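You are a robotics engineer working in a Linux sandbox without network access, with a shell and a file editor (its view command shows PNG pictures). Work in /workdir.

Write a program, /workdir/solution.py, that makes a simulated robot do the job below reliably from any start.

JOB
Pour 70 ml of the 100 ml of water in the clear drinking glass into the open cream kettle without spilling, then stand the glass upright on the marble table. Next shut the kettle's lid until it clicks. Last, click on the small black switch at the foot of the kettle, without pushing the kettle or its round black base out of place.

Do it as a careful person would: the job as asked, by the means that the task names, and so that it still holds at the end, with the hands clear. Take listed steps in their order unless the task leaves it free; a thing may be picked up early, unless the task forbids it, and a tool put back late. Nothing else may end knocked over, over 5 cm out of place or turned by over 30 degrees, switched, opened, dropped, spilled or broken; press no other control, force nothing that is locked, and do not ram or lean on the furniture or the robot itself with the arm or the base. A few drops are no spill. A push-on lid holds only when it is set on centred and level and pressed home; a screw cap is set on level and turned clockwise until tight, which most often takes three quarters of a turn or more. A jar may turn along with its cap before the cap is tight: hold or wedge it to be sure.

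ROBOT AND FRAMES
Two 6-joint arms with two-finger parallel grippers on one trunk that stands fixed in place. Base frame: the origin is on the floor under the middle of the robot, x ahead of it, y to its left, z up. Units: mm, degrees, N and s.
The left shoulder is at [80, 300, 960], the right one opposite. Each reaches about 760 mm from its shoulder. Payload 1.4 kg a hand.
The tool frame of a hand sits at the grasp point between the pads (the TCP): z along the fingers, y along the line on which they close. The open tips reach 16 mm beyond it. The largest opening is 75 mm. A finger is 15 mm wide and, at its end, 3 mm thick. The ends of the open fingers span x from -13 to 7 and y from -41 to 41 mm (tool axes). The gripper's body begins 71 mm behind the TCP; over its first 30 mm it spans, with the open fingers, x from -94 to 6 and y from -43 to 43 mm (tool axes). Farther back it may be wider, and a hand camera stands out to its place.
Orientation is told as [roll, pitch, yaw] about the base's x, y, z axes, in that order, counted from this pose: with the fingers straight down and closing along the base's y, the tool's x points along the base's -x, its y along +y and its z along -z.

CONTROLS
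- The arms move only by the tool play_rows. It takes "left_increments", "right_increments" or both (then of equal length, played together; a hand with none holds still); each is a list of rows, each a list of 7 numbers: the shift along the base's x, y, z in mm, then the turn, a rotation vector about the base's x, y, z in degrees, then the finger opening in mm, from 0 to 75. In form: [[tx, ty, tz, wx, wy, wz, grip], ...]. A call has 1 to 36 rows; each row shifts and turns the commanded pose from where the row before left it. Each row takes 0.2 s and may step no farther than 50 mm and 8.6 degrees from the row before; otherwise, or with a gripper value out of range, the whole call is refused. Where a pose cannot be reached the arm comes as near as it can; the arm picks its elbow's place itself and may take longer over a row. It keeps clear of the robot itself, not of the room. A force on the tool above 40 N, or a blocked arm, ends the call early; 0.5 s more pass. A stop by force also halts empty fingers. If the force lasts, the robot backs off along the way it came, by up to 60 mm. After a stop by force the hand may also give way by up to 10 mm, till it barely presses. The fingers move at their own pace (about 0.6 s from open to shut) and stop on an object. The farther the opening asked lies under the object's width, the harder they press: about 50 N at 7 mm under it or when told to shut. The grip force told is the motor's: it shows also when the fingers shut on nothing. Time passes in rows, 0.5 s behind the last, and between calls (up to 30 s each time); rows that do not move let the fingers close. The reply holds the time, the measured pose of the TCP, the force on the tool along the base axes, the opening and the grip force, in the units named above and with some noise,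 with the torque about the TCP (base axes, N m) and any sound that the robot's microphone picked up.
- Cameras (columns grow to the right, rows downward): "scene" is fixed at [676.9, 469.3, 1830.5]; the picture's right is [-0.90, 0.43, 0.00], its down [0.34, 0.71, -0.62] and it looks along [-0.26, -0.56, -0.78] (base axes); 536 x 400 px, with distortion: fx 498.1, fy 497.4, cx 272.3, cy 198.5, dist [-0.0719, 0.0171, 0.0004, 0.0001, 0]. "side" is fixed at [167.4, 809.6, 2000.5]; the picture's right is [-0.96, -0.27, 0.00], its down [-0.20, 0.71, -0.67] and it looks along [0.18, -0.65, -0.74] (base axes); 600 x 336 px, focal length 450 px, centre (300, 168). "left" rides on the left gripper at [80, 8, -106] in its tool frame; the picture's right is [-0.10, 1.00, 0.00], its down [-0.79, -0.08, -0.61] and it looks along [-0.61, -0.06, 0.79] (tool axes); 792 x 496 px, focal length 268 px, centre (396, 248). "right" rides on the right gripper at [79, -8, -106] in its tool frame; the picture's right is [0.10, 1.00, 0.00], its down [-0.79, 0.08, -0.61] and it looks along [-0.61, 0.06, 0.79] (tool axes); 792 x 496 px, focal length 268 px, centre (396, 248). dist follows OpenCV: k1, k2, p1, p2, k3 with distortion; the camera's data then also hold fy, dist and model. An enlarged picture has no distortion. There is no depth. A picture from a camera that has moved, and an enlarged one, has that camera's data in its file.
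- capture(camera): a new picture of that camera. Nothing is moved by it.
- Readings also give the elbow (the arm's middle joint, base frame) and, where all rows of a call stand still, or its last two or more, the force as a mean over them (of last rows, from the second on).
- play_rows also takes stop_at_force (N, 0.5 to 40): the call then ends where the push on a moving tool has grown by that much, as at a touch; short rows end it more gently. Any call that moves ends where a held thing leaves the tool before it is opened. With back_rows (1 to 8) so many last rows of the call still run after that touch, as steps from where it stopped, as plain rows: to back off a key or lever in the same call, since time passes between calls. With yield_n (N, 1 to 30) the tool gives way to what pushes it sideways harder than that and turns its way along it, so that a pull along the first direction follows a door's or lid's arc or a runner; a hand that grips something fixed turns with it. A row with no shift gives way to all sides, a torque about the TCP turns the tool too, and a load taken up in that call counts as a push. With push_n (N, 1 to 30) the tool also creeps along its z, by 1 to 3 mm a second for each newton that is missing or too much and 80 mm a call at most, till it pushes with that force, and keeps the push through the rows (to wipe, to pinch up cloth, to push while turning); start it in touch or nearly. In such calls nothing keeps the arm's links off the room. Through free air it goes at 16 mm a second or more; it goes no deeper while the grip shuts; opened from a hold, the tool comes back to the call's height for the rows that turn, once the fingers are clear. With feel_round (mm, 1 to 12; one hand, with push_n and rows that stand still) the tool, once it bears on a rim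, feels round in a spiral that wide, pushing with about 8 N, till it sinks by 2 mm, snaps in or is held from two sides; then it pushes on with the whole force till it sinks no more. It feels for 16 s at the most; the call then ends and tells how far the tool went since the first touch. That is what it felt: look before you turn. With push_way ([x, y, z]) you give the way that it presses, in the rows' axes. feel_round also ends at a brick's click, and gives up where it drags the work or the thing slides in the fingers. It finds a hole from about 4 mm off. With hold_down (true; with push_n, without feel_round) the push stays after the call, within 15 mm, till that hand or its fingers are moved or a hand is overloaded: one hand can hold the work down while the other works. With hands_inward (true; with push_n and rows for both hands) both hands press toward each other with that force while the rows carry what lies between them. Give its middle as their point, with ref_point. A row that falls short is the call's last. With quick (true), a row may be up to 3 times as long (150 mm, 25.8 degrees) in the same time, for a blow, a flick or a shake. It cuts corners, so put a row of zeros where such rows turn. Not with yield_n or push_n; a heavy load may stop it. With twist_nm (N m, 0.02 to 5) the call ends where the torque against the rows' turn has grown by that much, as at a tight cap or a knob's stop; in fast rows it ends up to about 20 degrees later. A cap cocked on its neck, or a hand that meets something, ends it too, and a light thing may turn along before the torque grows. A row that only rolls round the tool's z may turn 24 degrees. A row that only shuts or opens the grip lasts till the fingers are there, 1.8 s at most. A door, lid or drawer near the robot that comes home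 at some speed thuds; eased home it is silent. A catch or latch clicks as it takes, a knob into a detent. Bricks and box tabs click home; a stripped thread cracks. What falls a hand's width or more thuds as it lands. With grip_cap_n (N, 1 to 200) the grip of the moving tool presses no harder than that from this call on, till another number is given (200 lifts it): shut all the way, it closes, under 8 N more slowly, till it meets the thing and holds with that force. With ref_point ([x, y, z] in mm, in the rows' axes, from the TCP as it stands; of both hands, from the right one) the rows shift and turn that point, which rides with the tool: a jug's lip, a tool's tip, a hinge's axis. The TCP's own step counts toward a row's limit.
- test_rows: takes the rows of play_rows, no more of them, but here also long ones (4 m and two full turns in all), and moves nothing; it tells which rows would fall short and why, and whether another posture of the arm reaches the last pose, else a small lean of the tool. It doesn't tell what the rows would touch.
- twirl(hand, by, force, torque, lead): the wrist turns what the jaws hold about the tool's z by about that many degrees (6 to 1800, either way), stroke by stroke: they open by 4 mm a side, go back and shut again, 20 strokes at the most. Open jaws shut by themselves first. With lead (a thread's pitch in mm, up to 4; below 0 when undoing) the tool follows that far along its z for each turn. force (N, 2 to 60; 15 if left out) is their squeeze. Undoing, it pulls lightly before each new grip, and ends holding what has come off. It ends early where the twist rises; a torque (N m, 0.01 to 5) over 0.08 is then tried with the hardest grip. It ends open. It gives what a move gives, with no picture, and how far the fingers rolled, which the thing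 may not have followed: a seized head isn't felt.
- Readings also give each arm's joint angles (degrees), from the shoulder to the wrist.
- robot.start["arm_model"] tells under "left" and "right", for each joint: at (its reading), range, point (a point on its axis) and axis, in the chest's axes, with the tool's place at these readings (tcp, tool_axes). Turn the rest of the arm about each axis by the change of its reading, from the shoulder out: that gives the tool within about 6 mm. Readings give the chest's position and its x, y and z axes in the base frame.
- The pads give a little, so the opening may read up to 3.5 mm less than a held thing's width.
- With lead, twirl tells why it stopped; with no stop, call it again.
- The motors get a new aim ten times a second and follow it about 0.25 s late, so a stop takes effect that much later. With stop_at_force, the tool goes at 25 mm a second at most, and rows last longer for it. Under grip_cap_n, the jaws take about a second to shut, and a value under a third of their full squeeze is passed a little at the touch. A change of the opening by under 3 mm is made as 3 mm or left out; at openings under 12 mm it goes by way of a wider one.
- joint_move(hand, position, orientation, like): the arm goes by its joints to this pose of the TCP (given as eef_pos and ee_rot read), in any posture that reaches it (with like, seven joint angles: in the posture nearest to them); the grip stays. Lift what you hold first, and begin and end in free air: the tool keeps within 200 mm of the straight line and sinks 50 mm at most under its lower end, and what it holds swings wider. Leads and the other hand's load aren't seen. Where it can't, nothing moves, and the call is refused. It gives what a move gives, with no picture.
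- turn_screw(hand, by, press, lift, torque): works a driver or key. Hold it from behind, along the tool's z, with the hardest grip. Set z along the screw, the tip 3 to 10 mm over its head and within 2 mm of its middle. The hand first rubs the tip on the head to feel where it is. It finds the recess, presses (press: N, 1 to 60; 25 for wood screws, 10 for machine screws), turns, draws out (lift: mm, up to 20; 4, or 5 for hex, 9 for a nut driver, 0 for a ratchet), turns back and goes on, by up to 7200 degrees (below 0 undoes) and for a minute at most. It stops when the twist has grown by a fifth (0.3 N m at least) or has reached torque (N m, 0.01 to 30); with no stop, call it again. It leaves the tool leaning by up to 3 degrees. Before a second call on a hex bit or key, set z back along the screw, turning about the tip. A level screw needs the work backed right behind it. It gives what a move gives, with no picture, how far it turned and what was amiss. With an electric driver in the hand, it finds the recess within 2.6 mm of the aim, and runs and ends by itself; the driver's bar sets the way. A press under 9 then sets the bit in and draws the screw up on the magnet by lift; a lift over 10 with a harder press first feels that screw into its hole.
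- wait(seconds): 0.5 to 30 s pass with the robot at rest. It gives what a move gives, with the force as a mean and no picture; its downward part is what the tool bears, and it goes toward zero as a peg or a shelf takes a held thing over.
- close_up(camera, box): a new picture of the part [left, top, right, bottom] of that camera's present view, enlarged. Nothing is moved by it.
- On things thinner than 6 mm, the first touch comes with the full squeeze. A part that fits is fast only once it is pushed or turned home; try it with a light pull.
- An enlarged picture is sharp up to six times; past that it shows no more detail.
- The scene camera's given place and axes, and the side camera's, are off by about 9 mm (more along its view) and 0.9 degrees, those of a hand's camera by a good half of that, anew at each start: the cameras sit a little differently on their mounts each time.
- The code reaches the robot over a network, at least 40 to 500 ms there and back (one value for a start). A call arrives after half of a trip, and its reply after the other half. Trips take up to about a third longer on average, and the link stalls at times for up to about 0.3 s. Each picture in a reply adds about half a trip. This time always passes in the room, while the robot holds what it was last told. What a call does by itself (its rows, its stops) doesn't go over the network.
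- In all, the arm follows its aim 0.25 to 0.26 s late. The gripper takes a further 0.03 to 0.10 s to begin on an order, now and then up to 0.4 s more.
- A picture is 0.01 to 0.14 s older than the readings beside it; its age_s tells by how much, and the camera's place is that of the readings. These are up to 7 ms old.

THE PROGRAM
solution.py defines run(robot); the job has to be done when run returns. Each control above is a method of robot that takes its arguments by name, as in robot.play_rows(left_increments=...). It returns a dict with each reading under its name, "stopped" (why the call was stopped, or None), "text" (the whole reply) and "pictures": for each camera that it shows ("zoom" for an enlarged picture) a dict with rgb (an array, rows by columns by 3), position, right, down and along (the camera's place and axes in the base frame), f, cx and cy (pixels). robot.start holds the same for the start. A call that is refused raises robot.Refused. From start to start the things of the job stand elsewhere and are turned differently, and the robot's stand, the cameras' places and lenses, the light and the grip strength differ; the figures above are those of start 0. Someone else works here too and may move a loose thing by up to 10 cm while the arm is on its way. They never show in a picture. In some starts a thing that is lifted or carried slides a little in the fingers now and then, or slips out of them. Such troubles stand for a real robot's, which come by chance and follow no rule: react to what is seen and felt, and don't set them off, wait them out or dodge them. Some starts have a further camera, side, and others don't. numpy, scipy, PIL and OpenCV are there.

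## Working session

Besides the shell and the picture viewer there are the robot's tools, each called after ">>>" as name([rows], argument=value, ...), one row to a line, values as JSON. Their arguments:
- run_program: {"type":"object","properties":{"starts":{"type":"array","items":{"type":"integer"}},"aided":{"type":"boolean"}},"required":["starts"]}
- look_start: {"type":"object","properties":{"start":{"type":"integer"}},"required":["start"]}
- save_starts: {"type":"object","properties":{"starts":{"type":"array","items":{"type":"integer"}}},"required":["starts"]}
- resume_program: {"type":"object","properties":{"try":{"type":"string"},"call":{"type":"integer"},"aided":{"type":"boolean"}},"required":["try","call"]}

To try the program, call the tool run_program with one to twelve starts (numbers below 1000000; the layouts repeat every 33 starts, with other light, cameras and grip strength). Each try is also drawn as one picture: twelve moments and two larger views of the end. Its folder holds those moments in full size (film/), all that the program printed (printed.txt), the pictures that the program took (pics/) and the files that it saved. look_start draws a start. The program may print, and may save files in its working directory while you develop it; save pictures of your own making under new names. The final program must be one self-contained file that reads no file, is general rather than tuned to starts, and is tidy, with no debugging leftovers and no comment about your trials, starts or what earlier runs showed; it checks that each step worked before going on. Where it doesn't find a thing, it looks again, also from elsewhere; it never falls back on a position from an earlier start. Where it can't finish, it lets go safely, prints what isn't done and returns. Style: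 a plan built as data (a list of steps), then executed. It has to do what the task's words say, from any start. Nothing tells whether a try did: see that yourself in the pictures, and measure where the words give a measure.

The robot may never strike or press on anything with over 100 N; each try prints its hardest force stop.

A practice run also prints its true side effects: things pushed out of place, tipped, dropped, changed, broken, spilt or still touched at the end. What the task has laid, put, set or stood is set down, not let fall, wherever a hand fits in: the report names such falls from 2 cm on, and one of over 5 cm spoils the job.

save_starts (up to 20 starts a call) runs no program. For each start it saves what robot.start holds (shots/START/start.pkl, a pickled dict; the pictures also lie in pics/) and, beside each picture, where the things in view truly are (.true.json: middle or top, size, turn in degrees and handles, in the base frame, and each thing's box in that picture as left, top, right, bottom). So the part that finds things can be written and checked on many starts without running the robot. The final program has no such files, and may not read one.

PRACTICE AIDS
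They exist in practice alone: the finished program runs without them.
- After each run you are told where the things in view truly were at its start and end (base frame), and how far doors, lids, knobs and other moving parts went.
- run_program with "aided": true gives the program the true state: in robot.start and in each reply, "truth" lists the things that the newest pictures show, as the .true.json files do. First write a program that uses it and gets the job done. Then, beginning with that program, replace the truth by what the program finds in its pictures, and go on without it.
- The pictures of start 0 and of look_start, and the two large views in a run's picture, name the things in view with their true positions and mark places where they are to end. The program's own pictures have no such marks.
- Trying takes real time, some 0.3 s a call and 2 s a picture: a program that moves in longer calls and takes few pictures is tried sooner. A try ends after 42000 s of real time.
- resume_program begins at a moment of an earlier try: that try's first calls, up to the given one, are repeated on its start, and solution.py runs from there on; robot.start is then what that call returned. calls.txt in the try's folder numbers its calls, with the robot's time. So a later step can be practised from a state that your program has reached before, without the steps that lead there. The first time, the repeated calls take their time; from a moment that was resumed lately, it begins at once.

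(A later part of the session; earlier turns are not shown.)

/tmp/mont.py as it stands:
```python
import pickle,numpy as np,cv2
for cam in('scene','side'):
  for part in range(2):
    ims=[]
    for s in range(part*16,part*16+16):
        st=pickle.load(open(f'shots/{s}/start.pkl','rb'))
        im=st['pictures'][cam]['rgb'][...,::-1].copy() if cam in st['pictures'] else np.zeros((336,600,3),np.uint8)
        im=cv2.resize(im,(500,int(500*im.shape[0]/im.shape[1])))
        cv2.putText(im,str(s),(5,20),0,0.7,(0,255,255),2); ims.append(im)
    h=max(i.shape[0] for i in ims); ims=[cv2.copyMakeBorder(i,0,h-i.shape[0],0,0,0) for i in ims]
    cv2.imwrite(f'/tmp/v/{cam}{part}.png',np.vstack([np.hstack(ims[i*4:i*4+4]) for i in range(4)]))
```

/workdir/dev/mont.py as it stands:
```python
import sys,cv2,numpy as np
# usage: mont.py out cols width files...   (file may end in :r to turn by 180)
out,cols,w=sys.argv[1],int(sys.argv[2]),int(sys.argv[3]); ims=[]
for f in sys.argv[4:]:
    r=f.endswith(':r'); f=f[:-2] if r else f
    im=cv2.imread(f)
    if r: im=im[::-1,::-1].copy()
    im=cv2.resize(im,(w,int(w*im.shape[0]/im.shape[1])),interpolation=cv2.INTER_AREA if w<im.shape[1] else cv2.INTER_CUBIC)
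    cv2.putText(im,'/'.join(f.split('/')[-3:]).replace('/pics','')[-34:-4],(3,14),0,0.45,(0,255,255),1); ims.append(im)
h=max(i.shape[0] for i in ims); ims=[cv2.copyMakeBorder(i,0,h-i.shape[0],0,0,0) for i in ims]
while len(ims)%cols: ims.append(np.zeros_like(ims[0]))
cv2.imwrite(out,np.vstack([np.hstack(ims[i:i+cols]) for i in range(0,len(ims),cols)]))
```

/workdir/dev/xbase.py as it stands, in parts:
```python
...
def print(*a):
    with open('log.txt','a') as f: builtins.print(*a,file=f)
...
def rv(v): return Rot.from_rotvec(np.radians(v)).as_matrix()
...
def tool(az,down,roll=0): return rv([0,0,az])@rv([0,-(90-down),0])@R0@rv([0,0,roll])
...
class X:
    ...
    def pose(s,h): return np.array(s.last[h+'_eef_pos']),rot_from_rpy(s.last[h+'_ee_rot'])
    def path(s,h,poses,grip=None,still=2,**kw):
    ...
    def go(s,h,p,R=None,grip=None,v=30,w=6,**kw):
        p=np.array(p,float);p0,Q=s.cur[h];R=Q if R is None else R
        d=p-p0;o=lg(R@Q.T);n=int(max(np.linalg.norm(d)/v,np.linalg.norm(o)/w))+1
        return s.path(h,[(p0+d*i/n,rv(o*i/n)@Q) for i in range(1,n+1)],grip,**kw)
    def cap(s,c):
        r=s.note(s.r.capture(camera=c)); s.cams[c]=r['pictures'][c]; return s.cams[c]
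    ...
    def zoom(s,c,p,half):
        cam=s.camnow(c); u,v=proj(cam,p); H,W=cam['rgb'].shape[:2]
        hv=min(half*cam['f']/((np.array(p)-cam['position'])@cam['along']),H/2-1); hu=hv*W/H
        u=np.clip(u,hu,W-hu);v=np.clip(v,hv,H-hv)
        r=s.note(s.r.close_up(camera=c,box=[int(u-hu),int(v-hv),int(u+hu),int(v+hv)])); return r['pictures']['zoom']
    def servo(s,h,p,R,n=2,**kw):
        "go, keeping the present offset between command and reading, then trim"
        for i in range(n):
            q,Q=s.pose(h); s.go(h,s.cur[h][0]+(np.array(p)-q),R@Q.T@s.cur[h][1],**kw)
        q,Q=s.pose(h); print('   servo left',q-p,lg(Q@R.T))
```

```bash
cd /workdir/runs/007_start7; ls pics/*.png | sed 's/pics.//;s/.png//' | tr '\n' ' '; grep -E "servo|glass" log.txt | sed "s/'name': 'table glass', //;s/'size': \[60.0, 57.0, 90.0\], //" | cut -c1-150; Z=($(ls pics/*zoom.png)); python3 ../../dev/mont.py /tmp/v/a.png 3 600 ${Z[0]}:r ${Z[1]}:r ${Z[2]}:r ${Z[6]}:r ${Z[7]} ${Z[8]}:r ${Z[9]}:r ${Z[10]} ${Z[11]}:r ${Z[12]}:r ${Z[13]} ${Z[14]}:r ${Z[15]}:r ${Z[17]} ${Z[16]}:r
```

```text
000_left 000_right 000_scene 000_side 003_left 004_zoom 007_left 008_zoom 011_left 014_left 019_zoom 025_left 033_left 034_zoom 035_zoom 036_zoom 040_left 041_zoom 042_zoom 043_zoom 047_left 048_zoom 049_zoom 050_zoom 054_left 055_zoom 056_zoom 057_zoom 063_zoom 064_zoom 065_zoom    servo left [-0.7 -1.3  1. ] [-0.2 -0.2  0. ]
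{'centre': [464.0, 51.0, 905.0], 'yaw': -13.0, 'tilt': 0, 'foot_top_z': [860.0, 950.0]} [467.2  53.5 906. ]
   servo left [ 2.1 -1.3  7.1] [-0.3 -0.6 -0.1]
{'centre': [436.0, 51.0, 1061.0], 'yaw': -12.0, 'tilt': 1, 'foot_top_z': [1016.0, 1107.0]} [ 439.3   52.2 1063.1]
   servo left [ 0.7 -0.3 -1.6] [-0.3  0.6 -0.2]
   servo left [ 0.2 -0.   2.7] [-0.  -0.5 -0.3]
{'centre': [588.0, -50.0, 1143.0], 'yaw': -33.0, 'tilt': 1, 'foot_top_z': [1097.0, 1189.0]} [ 592.6  -41.4 1145.7]
   servo left [ 0.6  1.4 -2.4] [ 0.   0.6 -1. ]
   servo left [0.8 1.1 3.2] [ 0.   0.4 -1.3]
   servo left [ 0.5  1.  -0.6] [-0.3 -0.1 -0.7]
40 {'centre': [602.0, -21.0, 1129.0], 'yaw': -31.0, 'tilt': 41, 'foot_top_z': [1076.0, 1183.0]} [ 603.5  -22.  1130.3]
   servo left [0.2 0.2 2.7] [-0.2 -0.1 -0.6]
   servo left [ 0.3 -0.2 -1.9] [ 0.4 -0.1 -0. ]
50 {'centre': [603.0, -19.0, 1125.0], 'yaw': -29.0, 'tilt': 51, 'foot_top_z': [1074.0, 1177.0]} [ 604.2  -21.7 1125. ]
   servo left [ 0.2 -0.9 -0.2] [ 0.1 -0.  -0.5]
   servo left [0.5 0.3 2.9] [-0.3 -0.3 -0.3]
60 {'centre': [603.0, -17.0, 1131.0], 'yaw': -29.0, 'tilt': 61, 'foot_top_z': [1083.0, 1179.0]} [ 604.4  -21.1 1129.4]
   servo left [0.6 0.2 1.9] [-0.2 -0.2 -0.6]
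   servo left [ 0.  -0.   3.1] [-0.3 -0.4 -0.3]
70 {'centre': [602.0, -17.0, 1133.0], 'yaw': -28.0, 'tilt': 71, 'foot_top_z': [1090.0, 1176.0]} [ 603.2  -22.7 1129.1]
   servo left [ -1.9  -3.8 -13. ] [1.2 0.4 1.4]
   servo left [ 0.9 -1.6 -5.4] [0.9 0.7 1.7]
   servo left [ 0.6  0.3 -2.8] [0.4 0.8 1.9]
```

View /tmp/v/a.png

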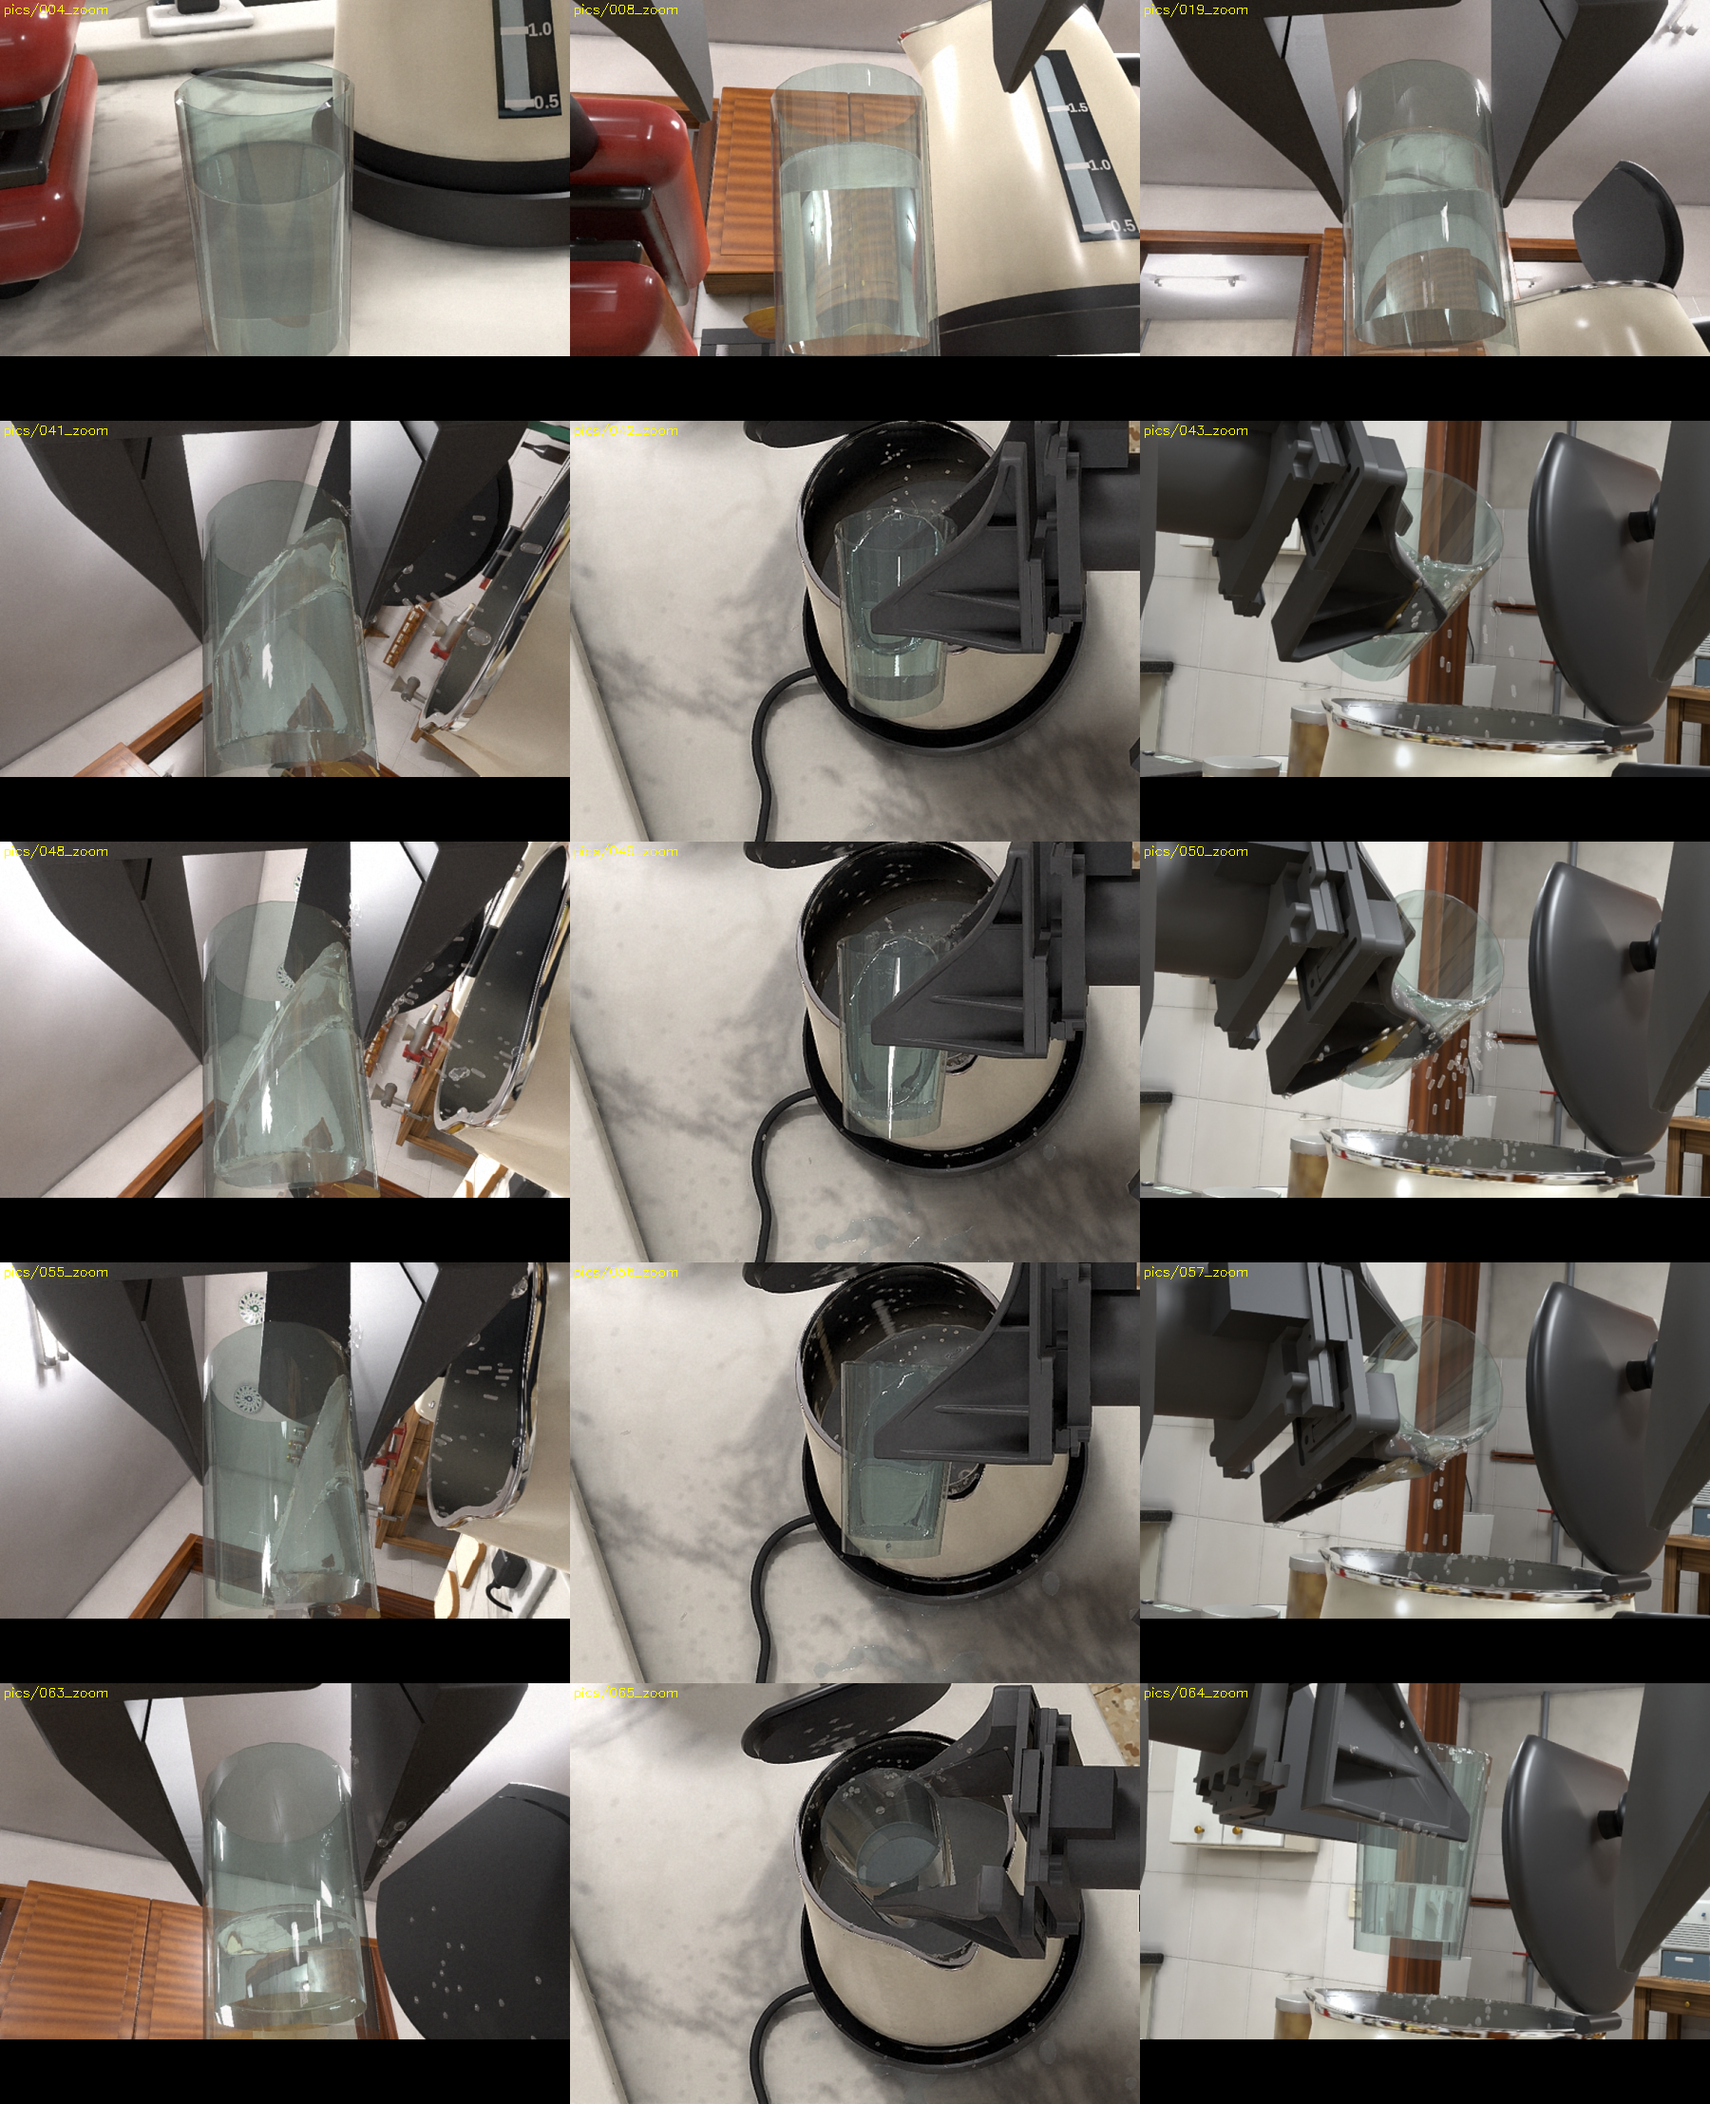

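```bash
cd /workdir/runs/007_start7/pics; python3 - <<'E'
import cv2,numpy as np
def c(f,x0,y0,x1,y1,r=True):
    im=cv2.imread(f+'.png'); im=im[::-1,::-1] if r else im
    return cv2.resize(im[y0:y1,x0:x1],(600,600),interpolation=cv2.INTER_CUBIC)
cv2.imwrite('/tmp/v/a.png',np.vstack([np.hstack([c('036_zoom',220,140,560,480),c('043_zoom',220,140,560,480),c('050_zoom',220,140,560,480)]),np.hstack([c('034_zoom',400,50,760,410),c('041_zoom',400,50,760,410),c('048_zoom',400,50,760,410)])]))
E
```

```text
(no output)
```

View /tmp/v/a.png

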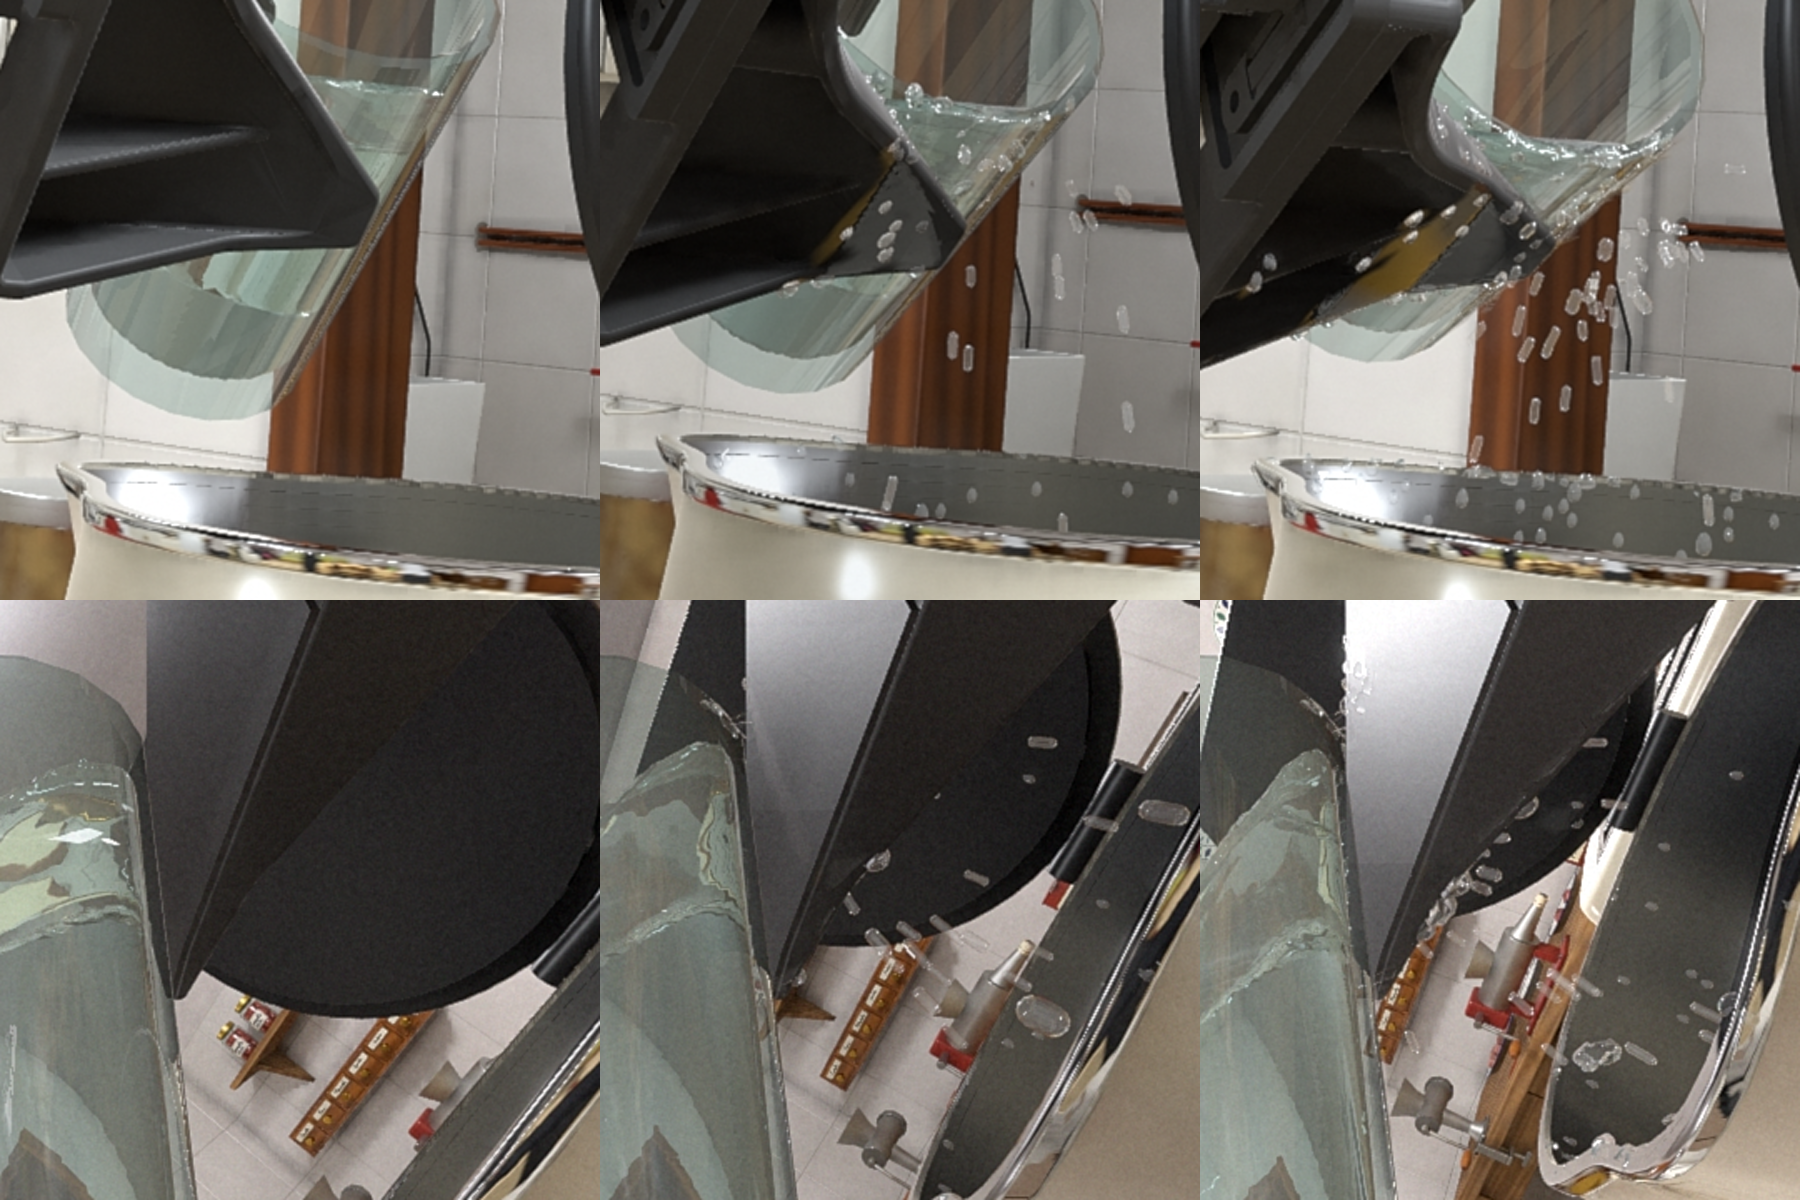

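```bash
cd /workdir/dev; cat > x5.py <<'E'
PAR={7:(62,-90,1.0),12:(62,-70,1.0),26:(62,-90,3.0),14:(62,-70,3.0)}
KEY={7:569.8,12:784.2,26:583.7,14:604.0}
def run(robot):
    x=X(robot); g=np.array(x.T['table glass']['centre']);k=np.array(x.T['kettle base']['centre'])*[1,1,0]
    s=[s for s in KEY if abs(KEY[s]-robot.start['pictures']['scene']['position'][0])<.15][0]; dep,phi,w=PAR[s]; print('PAR',PAR[s])
    az=-10; f=rv([0,0,az])@[1,0,0]
    x.go('left',[x.cur['left'][0][0]-20,280,980],tool(0,70))
    x.go('left',g-100*f+[0,0,110],tool(az,42))
    x.zoom('left',g,70)
    x.go('left',g-70*f+[0,0,45-dep],tool(az,0))
    x.servo('left',g+[0,0,45-dep],tool(az,0),v=15)
    x.go('left',x.cur['left'][0],grip=0,still=5); x.cap('left'); print(x.T['table glass'],x.pose('left')[0])
    p0,Q0=x.pose('left'); G=np.array(x.T['table glass']['centre'])+[0,0,45]
    x.go('left',x.cur['left'][0]+[-10,0,70],v=10)
    Z=rv([0,0,-30-az]); pd=rv([0,0,-30+phi])@[1,0,0]; ax=np.cross([0,0,1],pd); lip=Z@(G-p0)+27*pd
    def at(th):
        M=rv(ax*th); Lp=k+[-3,3,1072+np.interp(th,[0,30,45,60,76],[115,98,78,60,40])]-pd*np.interp(th,[0,30],[20,0]); return Lp-M@lip,M@Z@Q0
    p,R=at(0); x.servo('left',[p0[0]-30,p0[1],p[2]],R,v=15,n=1); x.servo('left',p,R,v=15,n=1)
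    x.go('right',[300,-280,1000],tool(0,60)); x.go('right',k+[-200,-150,1160],tool(40,35))
    x.servo('left',*at(25),n=1,v=8,w=3); x.servo('left',*at(28),n=1)
    x.cap('left'); print(x.T['table glass'],x.pose('left')[0])
    q,Q=x.pose('left'); dp=x.cur['left'][0]-q; dR=x.cur['left'][1]@Q.T
    def tilt(a,b,w,still):
        x.path('left',[(at(t)[0]+dp,dR@at(t)[1]) for t in np.linspace(a,b,int(abs(b-a)/w)+1)[1:]],still=still)
    tilt(28,55,w,0); x.zoom('right',x.pose('left')[0],80)
    tilt(55,68,w,0); x.zoom('right',x.pose('left')[0],80)
    robot.wait(seconds=3); x.zoom('right',x.pose('left')[0],80); x.cap('left'); print(x.T['table glass'],x.pose('left')[0])
    tilt(68,0,5,2)
    x.zoom('right',x.pose('left')[0],80); x.zoom('scene',k+[0,0,950],160)
    x.servo('left',[p0[0]-30,p0[1],p[2]],Q0,v=20,n=1); x.servo('left',p0+[0,0,30],Q0,v=20,n=1); x.servo('left',p0+[0,0,-3],Q0,v=5,n=1)
    x.go('left',x.cur['left'][0]+[0,0,-12],v=5); x.go('left',x.cur['left'][0],grip=75,still=5)
    x.go('left',g-70*f+[0,0,45-dep],tool(az,0)); x.go('left',g-100*f+[0,0,110],tool(az,42)); x.zoom('left',g,70)
E
cat xbase.py x5.py > ../solution.py
```

```text
(no output)
```

>>> run_program(starts=[7,12,26,14], aided=true)

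```text
start 7: the program ran to its end; ended at 63 s after 34 calls; force stops 0; side effects: spilled 5 ml or g; something was spilt; picture: runs/008_start7/film.png
truly, at the start (base frame, mm): table glass middle [464.0, 55.0, 905.0], turned -14.0 degrees; kettle middle [580.0, -113.0, 974.0], turned -90.0 degrees; marble table top [850.0, 150.0, 860.0], turned 90.0 degrees; kettle lid middle [581.0, -135.0, 1132.0], turned to 82.0 degrees (shut 0.0, open 82.0); kettle switch middle [483.0, -137.0, 898.0], turned to 0.0 degrees (shut 0.0, open 14.0); kettle base middle [580.0, -82.0, 871.0], turned -90.0 degrees; toaster cancel button middle [465.0, -420.0, 898.0], slid to -0.0 (shut 0.0, open 2.0); toaster browning dial middle [462.0, -480.0, 898.0], turned to 100.0 degrees (shut 0.0, open 250.0); toaster lever middle [571.0, -450.0, 986.0], slid to -0.0 (shut 0.0, open 76.0); toaster middle [602.0, -450.0, 955.0], turned -90.0 degrees; sandwich press plate middle [613.0, 270.0, 953.0], turned to -0.0 degrees (shut 0.0, open 100.0); sandwich press middle [636.0, 270.0, 894.0], turned -90.0 degrees; toaster cord middle [827.0, -349.0, 873.0]
truly, at the end (base frame, mm): table glass middle [463.0, 52.0, 905.0], turned -13.0 degrees; kettle middle [580.0, -113.0, 974.0], turned -90.0 degrees; marble table top [850.0, 150.0, 860.0], turned 90.0 degrees; kettle lid middle [581.0, -135.0, 1132.0], turned to 81.9 degrees (shut 0.0, open 82.0); kettle switch middle [483.0, -137.0, 898.0], turned to 0.0 degrees (shut 0.0, open 14.0); kettle base middle [580.0, -82.0, 871.0], turned -90.0 degrees; sandwich press switch middle [499.0, 160.0, 888.0], turned to -7.0 degrees (shut -7.0, open 7.0); sandwich press plate middle [613.0, 270.0, 953.0], turned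 to -0.0 degrees (shut 0.0, open 100.0); toaster lever middle [571.0, -450.0, 986.0], slid to -0.0 (shut 0.0, open 76.0); sandwich press middle [636.0, 270.0, 894.0], turned -90.0 degrees; toaster middle [602.0, -450.0, 955.0], turned -90.0 degrees
truly, parts that move: kettle lid turns from 0 (shut) to 82 (open) degrees: 82 at the start, 81.9 to 82 on the way, 81.9 at the end; kettle switch turns from 0 (shut) to 14 (open) degrees: 0 at the start, 0 to 0 on the way, 0 at the end; toaster cancel button slides from 0 (shut) to 2 (open) mm: -0 at the start, -0 to -0 on the way, -0 at the end; toaster browning dial turns from 0 (shut) to 250 (open) degrees: 100 at the start, 100 to 100 on the way, 100 at the end; toaster lever slides from 0 (shut) to 76 (open) mm: -0 at the start, -0 to -0 on the way, -0 at the end; sandwich press plate turns from 0 (shut) to 100 (open) degrees: -0 at the start, -0 to -0 on the way, -0 at the end; sandwich press switch turns from -7 (shut) to 7 (open) degrees: -7 at the start, -7 to -7 on the way, -7 at the end

start 12: the program ran to its end; ended at 61 s after 34 calls; force stops 0; side effects: none; picture: runs/008_start12/film.png
truly, at the start (base frame, mm): table glass middle [503.0, 159.0, 905.0], turned -173.0 degrees; kettle middle [630.0, -13.0, 974.0], turned -90.0 degrees; marble table top [900.0, 250.0, 860.0], turned 90.0 degrees; kettle lid middle [631.0, -35.0, 1132.0], turned to 82.0 degrees (shut 0.0, open 82.0); kettle switch middle [533.0, -37.0, 898.0], turned to 0.0 degrees (shut 0.0, open 14.0); kettle base middle [630.0, 18.0, 871.0], turned -90.0 degrees; toaster lever middle [621.0, -350.0, 986.0], slid to -0.0 (shut 0.0, open 76.0); toaster middle [652.0, -350.0, 955.0], turned -90.0 degrees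; sandwich press plate middle [663.0, 370.0, 953.0], turned to -0.0 degrees (shut 0.0, open 100.0); sandwich press middle [686.0, 370.0, 894.0], turned -90.0 degrees
truly, at the end (base frame, mm): table glass middle [499.0, 160.0, 905.0], turned -173.0 degrees; kettle middle [630.0, -13.0, 974.0], turned -90.0 degrees; marble table top [900.0, 250.0, 860.0], turned 90.0 degrees; kettle lid middle [631.0, -35.0, 1132.0], turned to 81.9 degrees (shut 0.0, open 82.0); kettle switch middle [533.0, -37.0, 898.0], turned to 0.0 degrees (shut 0.0, open 14.0); kettle base middle [630.0, 18.0, 871.0], turned -90.0 degrees; sandwich press switch middle [549.0, 260.0, 888.0], turned to -7.0 degrees (shut -7.0, open 7.0); sandwich press plate middle [663.0, 370.0, 953.0], turned to -0.0 degrees (shut 0.0, open 100.0); toaster cancel button middle [515.0, -320.0, 898.0], slid to -0.0 (shut 0.0, open 2.0); toaster lever middle [621.0, -350.0, 986.0], slid to -0.0 (shut 0.0, open 76.0); sandwich press middle [686.0, 370.0, 894.0], turned -90.0 degrees; toaster browning dial middle [512.0, -380.0, 898.0], turned to 100.0 degrees (shut 0.0, open 250.0); toaster middle [652.0, -350.0, 955.0], turned -90.0 degrees
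truly, parts that move: kettle lid turns from 0 (shut) to 82 (open) degrees: 82 at the start, 81.9 to 82 on the way, 81.9 at the end; kettle switch turns from 0 (shut) to 14 (open) degrees: 0 at the start, 0 to 0 on the way, 0 at the end; toaster lever slides from 0 (shut) to 76 (open) mm: -0 at the start, -0 to -0 on the way, -0 at the end; sandwich press plate turns from 0 (shut) to 100 (open) degrees: -0 at the start, -0 to -0 on the way, -0 at the end; sandwich press switch turns from -7 (shut) to 7 (open) degrees: -7 at the start, -7 to -7 on the way, -7 at the end; toaster cancel button slides from 0 (shut) to 2 (open) mm: -0 at the start, -0 to -0 on the way, -0 at the end; toaster browning dial turns from 0 (shut) to 250 (open) degrees: 100 at the start, 100 to 100 on the way, 100 at the end

start 26: the program ran to its end; ended at 68 s after 34 calls; force stops 0; side effects: none; picture: runs/008_start26/film.png
truly, at the start (base frame, mm): table glass middle [510.0, 63.0, 905.0], turned 142.0 degrees; kettle middle [630.0, -113.0, 974.0], turned -90.0 degrees; marble table top [900.0, 150.0, 860.0], turned 90.0 degrees; kettle lid middle [631.0, -135.0, 1132.0], turned to 82.0 degrees (shut 0.0, open 82.0); kettle switch middle [533.0, -137.0, 898.0], turned to 0.0 degrees (shut 0.0, open 14.0); kettle base middle [630.0, -82.0, 871.0], turned -90.0 degrees; toaster browning dial middle [512.0, -480.0, 898.0], turned to 100.0 degrees (shut 0.0, open 250.0); toaster lever middle [621.0, -450.0, 986.0], slid to -0.0 (shut 0.0, open 76.0); toaster middle [652.0, -450.0, 955.0], turned -90.0 degrees; sandwich press plate middle [663.0, 270.0, 953.0], turned to -0.0 degrees (shut 0.0, open 100.0); sandwich press middle [686.0, 270.0, 894.0],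 turned -90.0 degrees
truly, at the end (base frame, mm): table glass middle [511.0, 62.0, 905.0], turned 141.0 degrees; kettle middle [630.0, -113.0, 974.0], turned -90.0 degrees; marble table top [900.0, 150.0, 860.0], turned 90.0 degrees; kettle lid middle [631.0, -135.0, 1132.0], turned to 81.9 degrees (shut 0.0, open 82.0); kettle switch middle [533.0, -137.0, 898.0], turned to 0.0 degrees (shut 0.0, open 14.0); kettle base middle [630.0, -82.0, 871.0], turned -90.0 degrees; sandwich press switch middle [549.0, 160.0, 888.0], turned to -7.0 degrees (shut -7.0, open 7.0); sandwich press plate middle [663.0, 270.0, 953.0], turned to -0.0 degrees (shut 0.0, open 100.0); toaster lever middle [621.0, -450.0, 986.0], slid to -0.0 (shut 0.0, open 76.0); sandwich press middle [686.0, 270.0, 894.0], turned -90.0 degrees; toaster browning dial middle [512.0, -480.0, 898.0], turned to 100.0 degrees (shut 0.0, open 250.0); toaster middle [652.0, -450.0, 955.0], turned -90.0 degrees
truly, parts that move: kettle lid turns from 0 (shut) to 82 (open) degrees: 82 at the start, 81.9 to 82 on the way, 81.9 at the end; kettle switch turns from 0 (shut) to 14 (open) degrees: 0 at the start, 0 to 0 on the way, 0 at the end; toaster browning dial turns from 0 (shut) to 250 (open) degrees: 100 at the start, 100 to 100 on the way, 100 at the end; toaster lever slides from 0 (shut) to 76 (open) mm: -0 at the start, -0 to -0 on the way, -0 at the end; sandwich press plate turns from 0 (shut) to 100 (open) degrees: -0 at the start, -0 to -0 on the way, -0 at the end; sandwich press switch turns from -7 (shut) to 7 (open) degrees: -7 at the start, -7 to -7 on the way, -7 at the end

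start 14: the program ran to its end; ended at 70 s after 34 calls; force stops 0; side effects: none; picture: runs/008_start14/film.png
truly, at the start (base frame, mm): table glass middle [519.0, 115.0, 905.0], turned -47.0 degrees; kettle middle [630.0, -63.0, 974.0], turned -90.0 degrees; kettle lid middle [631.0, -85.0, 1132.0], turned to 82.0 degrees (shut 0.0, open 82.0); kettle switch middle [533.0, -87.0, 898.0], turned to 0.0 degrees (shut 0.0, open 14.0); kettle base middle [630.0, -32.0, 871.0], turned -90.0 degrees; toaster lever middle [621.0, -400.0, 986.0], slid to -0.0 (shut 0.0, open 76.0); toaster middle [652.0, -400.0, 955.0], turned -90.0 degrees; sandwich press plate middle [663.0, 320.0, 953.0], turned to -0.0 degrees (shut 0.0, open 100.0); sandwich press middle [686.0, 320.0, 894.0], turned -90.0 degrees
truly, at the end (base frame, mm): table glass middle [520.0, 113.0, 905.0], turned -46.0 degrees; kettle middle [630.0, -63.0, 974.0], turned -90.0 degrees; kettle lid middle [631.0, -85.0, 1132.0], turned to 81.9 degrees (shut 0.0, open 82.0); kettle switch middle [533.0, -87.0, 898.0], turned to 0.0 degrees (shut 0.0, open 14.0); kettle base middle [630.0, -32.0, 871.0], turned -90.0 degrees; sandwich press switch middle [549.0, 210.0, 888.0], turned to -7.0 degrees (shut -7.0, open 7.0); sandwich press plate middle [663.0, 320.0, 953.0], turned to -0.0 degrees (shut 0.0, open 100.0); toaster cancel button middle [515.0, -370.0, 898.0], slid to -0.0 (shut 0.0, open 2.0); toaster lever middle [621.0, -400.0, 986.0], slid to -0.0 (shut 0.0, open 76.0); sandwich press middle [686.0, 320.0, 894.0], turned -90.0 degrees; toaster browning dial middle [512.0, -430.0, 898.0], turned to 100.0 degrees (shut 0.0, open 250.0); toaster middle [652.0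, -400.0, 955.0], turned -90.0 degrees
truly, parts that move: kettle lid turns from 0 (shut) to 82 (open) degrees: 82 at the start, 81.9 to 82 on the way, 81.9 at the end; kettle switch turns from 0 (shut) to 14 (open) degrees: 0 at the start, 0 to 0 on the way, 0 at the end; toaster lever slides from 0 (shut) to 76 (open) mm: -0 at the start, -0 to -0 on the way, -0 at the end; sandwich press plate turns from 0 (shut) to 100 (open) degrees: -0 at the start, -0 to -0 on the way, -0 at the end; sandwich press switch turns from -7 (shut) to 7 (open) degrees: -7 at the start, -7 to -7 on the way, -7 at the end; toaster cancel button slides from 0 (shut) to 2 (open) mm: -0 at the start, -0 to -0 on the way, -0 at the end; toaster browning dial turns from 0 (shut) to 250 (open) degrees: 100 at the start, 100 to 100 on the way, 100 at the end
```

```bash
cd /workdir/runs; F=""; for s in 7 12 26 14; do grep -E "glass" 008_start$s/log.txt | sed "s/'name': 'table glass', //;s/'size': \[60.0, 57.0, 90.0\], //" | cut -c1-150; Z=($(ls 008_start$s/pics/*zoom.png)); F="$F ${Z[1]}:r ${Z[2]}:r ${Z[5]}"; done;  python3 ../dev/mont.py /tmp/v/a.png 3 560 $F
```

```text
{'centre': [464.0, 53.0, 905.0], 'yaw': -13.0, 'tilt': 0, 'foot_top_z': [860.0, 951.0]} [463.5  55.7 886.5]
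{'centre': [601.0, -41.0, 1146.0], 'yaw': -32.0, 'tilt': 30, 'foot_top_z': [1091.0, 1200.0]} [ 604.4  -29.4 1130.2]
{'centre': [608.0, -31.0, 1144.0], 'yaw': -28.0, 'tilt': 69, 'foot_top_z': [1100.0, 1187.0]} [ 613.6  -18.2 1133.3]
{'centre': [503.0, 160.0, 905.0], 'yaw': -173.0, 'tilt': 0, 'foot_top_z': [860.0, 950.0]} [492.  160.1 893.8]
{'centre': [632.0, 65.0, 1139.0], 'yaw': 166.0, 'tilt': 27, 'foot_top_z': [1084.0, 1193.0]} [ 625.4   75.3 1135.3]
{'centre': [633.0, 68.0, 1125.0], 'yaw': 167.0, 'tilt': 67, 'foot_top_z': [1080.0, 1171.0]} [ 628.1   84.8 1132.8]
{'centre': [510.0, 63.0, 905.0], 'yaw': 142.0, 'tilt': 0, 'foot_top_z': [860.0, 950.0]} [510.6  62.5 887.3]
{'centre': [649.0, -43.0, 1141.0], 'yaw': 123.0, 'tilt': 28, 'foot_top_z': [1082.0, 1199.0]} [ 653.5  -34.4 1130.4]
{'centre': [656.0, -34.0, 1127.0], 'yaw': 138.0, 'tilt': 67, 'foot_top_z': [1073.0, 1181.0]} [ 663.3  -19.6 1126.8]
{'centre': [519.0, 114.0, 905.0], 'yaw': -46.0, 'tilt': 0, 'foot_top_z': [860.0, 950.0]} [518.8 115.8 885.7]
{'centre': [636.0, 15.0, 1141.0], 'yaw': -62.0, 'tilt': 29, 'foot_top_z': [1082.0, 1200.0]} [ 636.1   25.7 1128.4]
{'centre': [640.0, 28.0, 1138.0], 'yaw': -36.0, 'tilt': 69, 'foot_top_z': [1083.0, 1192.0]} [ 639.5   41.1 1131. ]
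```

View /tmp/v/a.png

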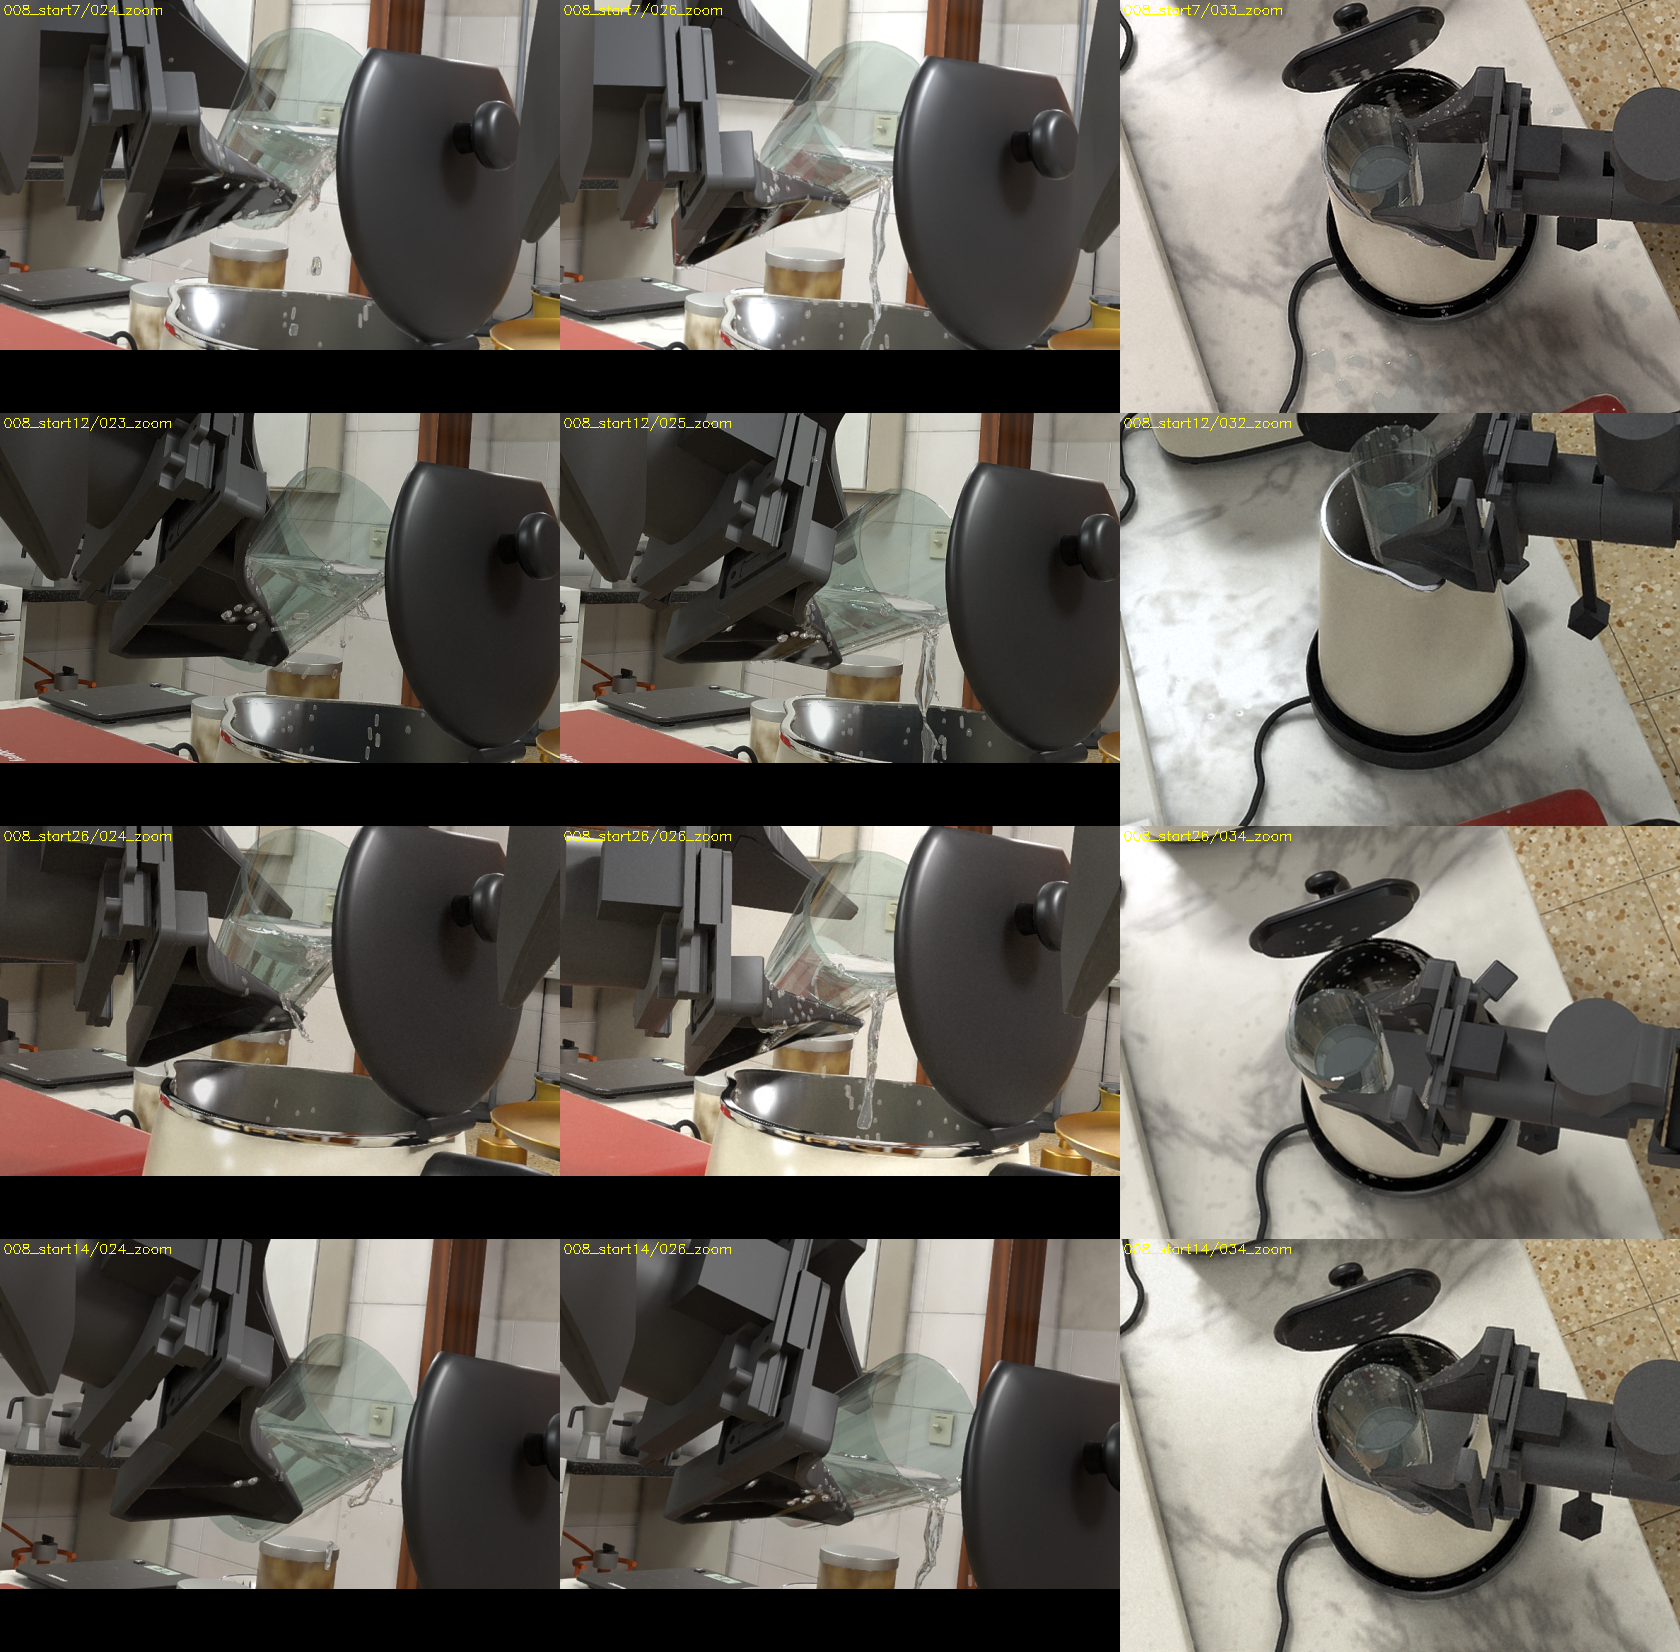

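```bash
cd /workdir
cd runs; python3 - <<'E'
import cv2,numpy as np,glob
rows=[[],[],[]]
for s in(7,12,26,14):
    Z=sorted(glob.glob(f'008_start{s}/pics/*zoom.png'))
    for r,i in zip(rows,(0,6,4)):
        im=cv2.imread(Z[i])[::-1,::-1]; r.append(im[:,186:606] if i!=4 else im[:,230:650])
cv2.imwrite('/tmp/v/a.png',np.vstack([np.hstack(r) for r in rows]))
E
```

```text
(no output)
```

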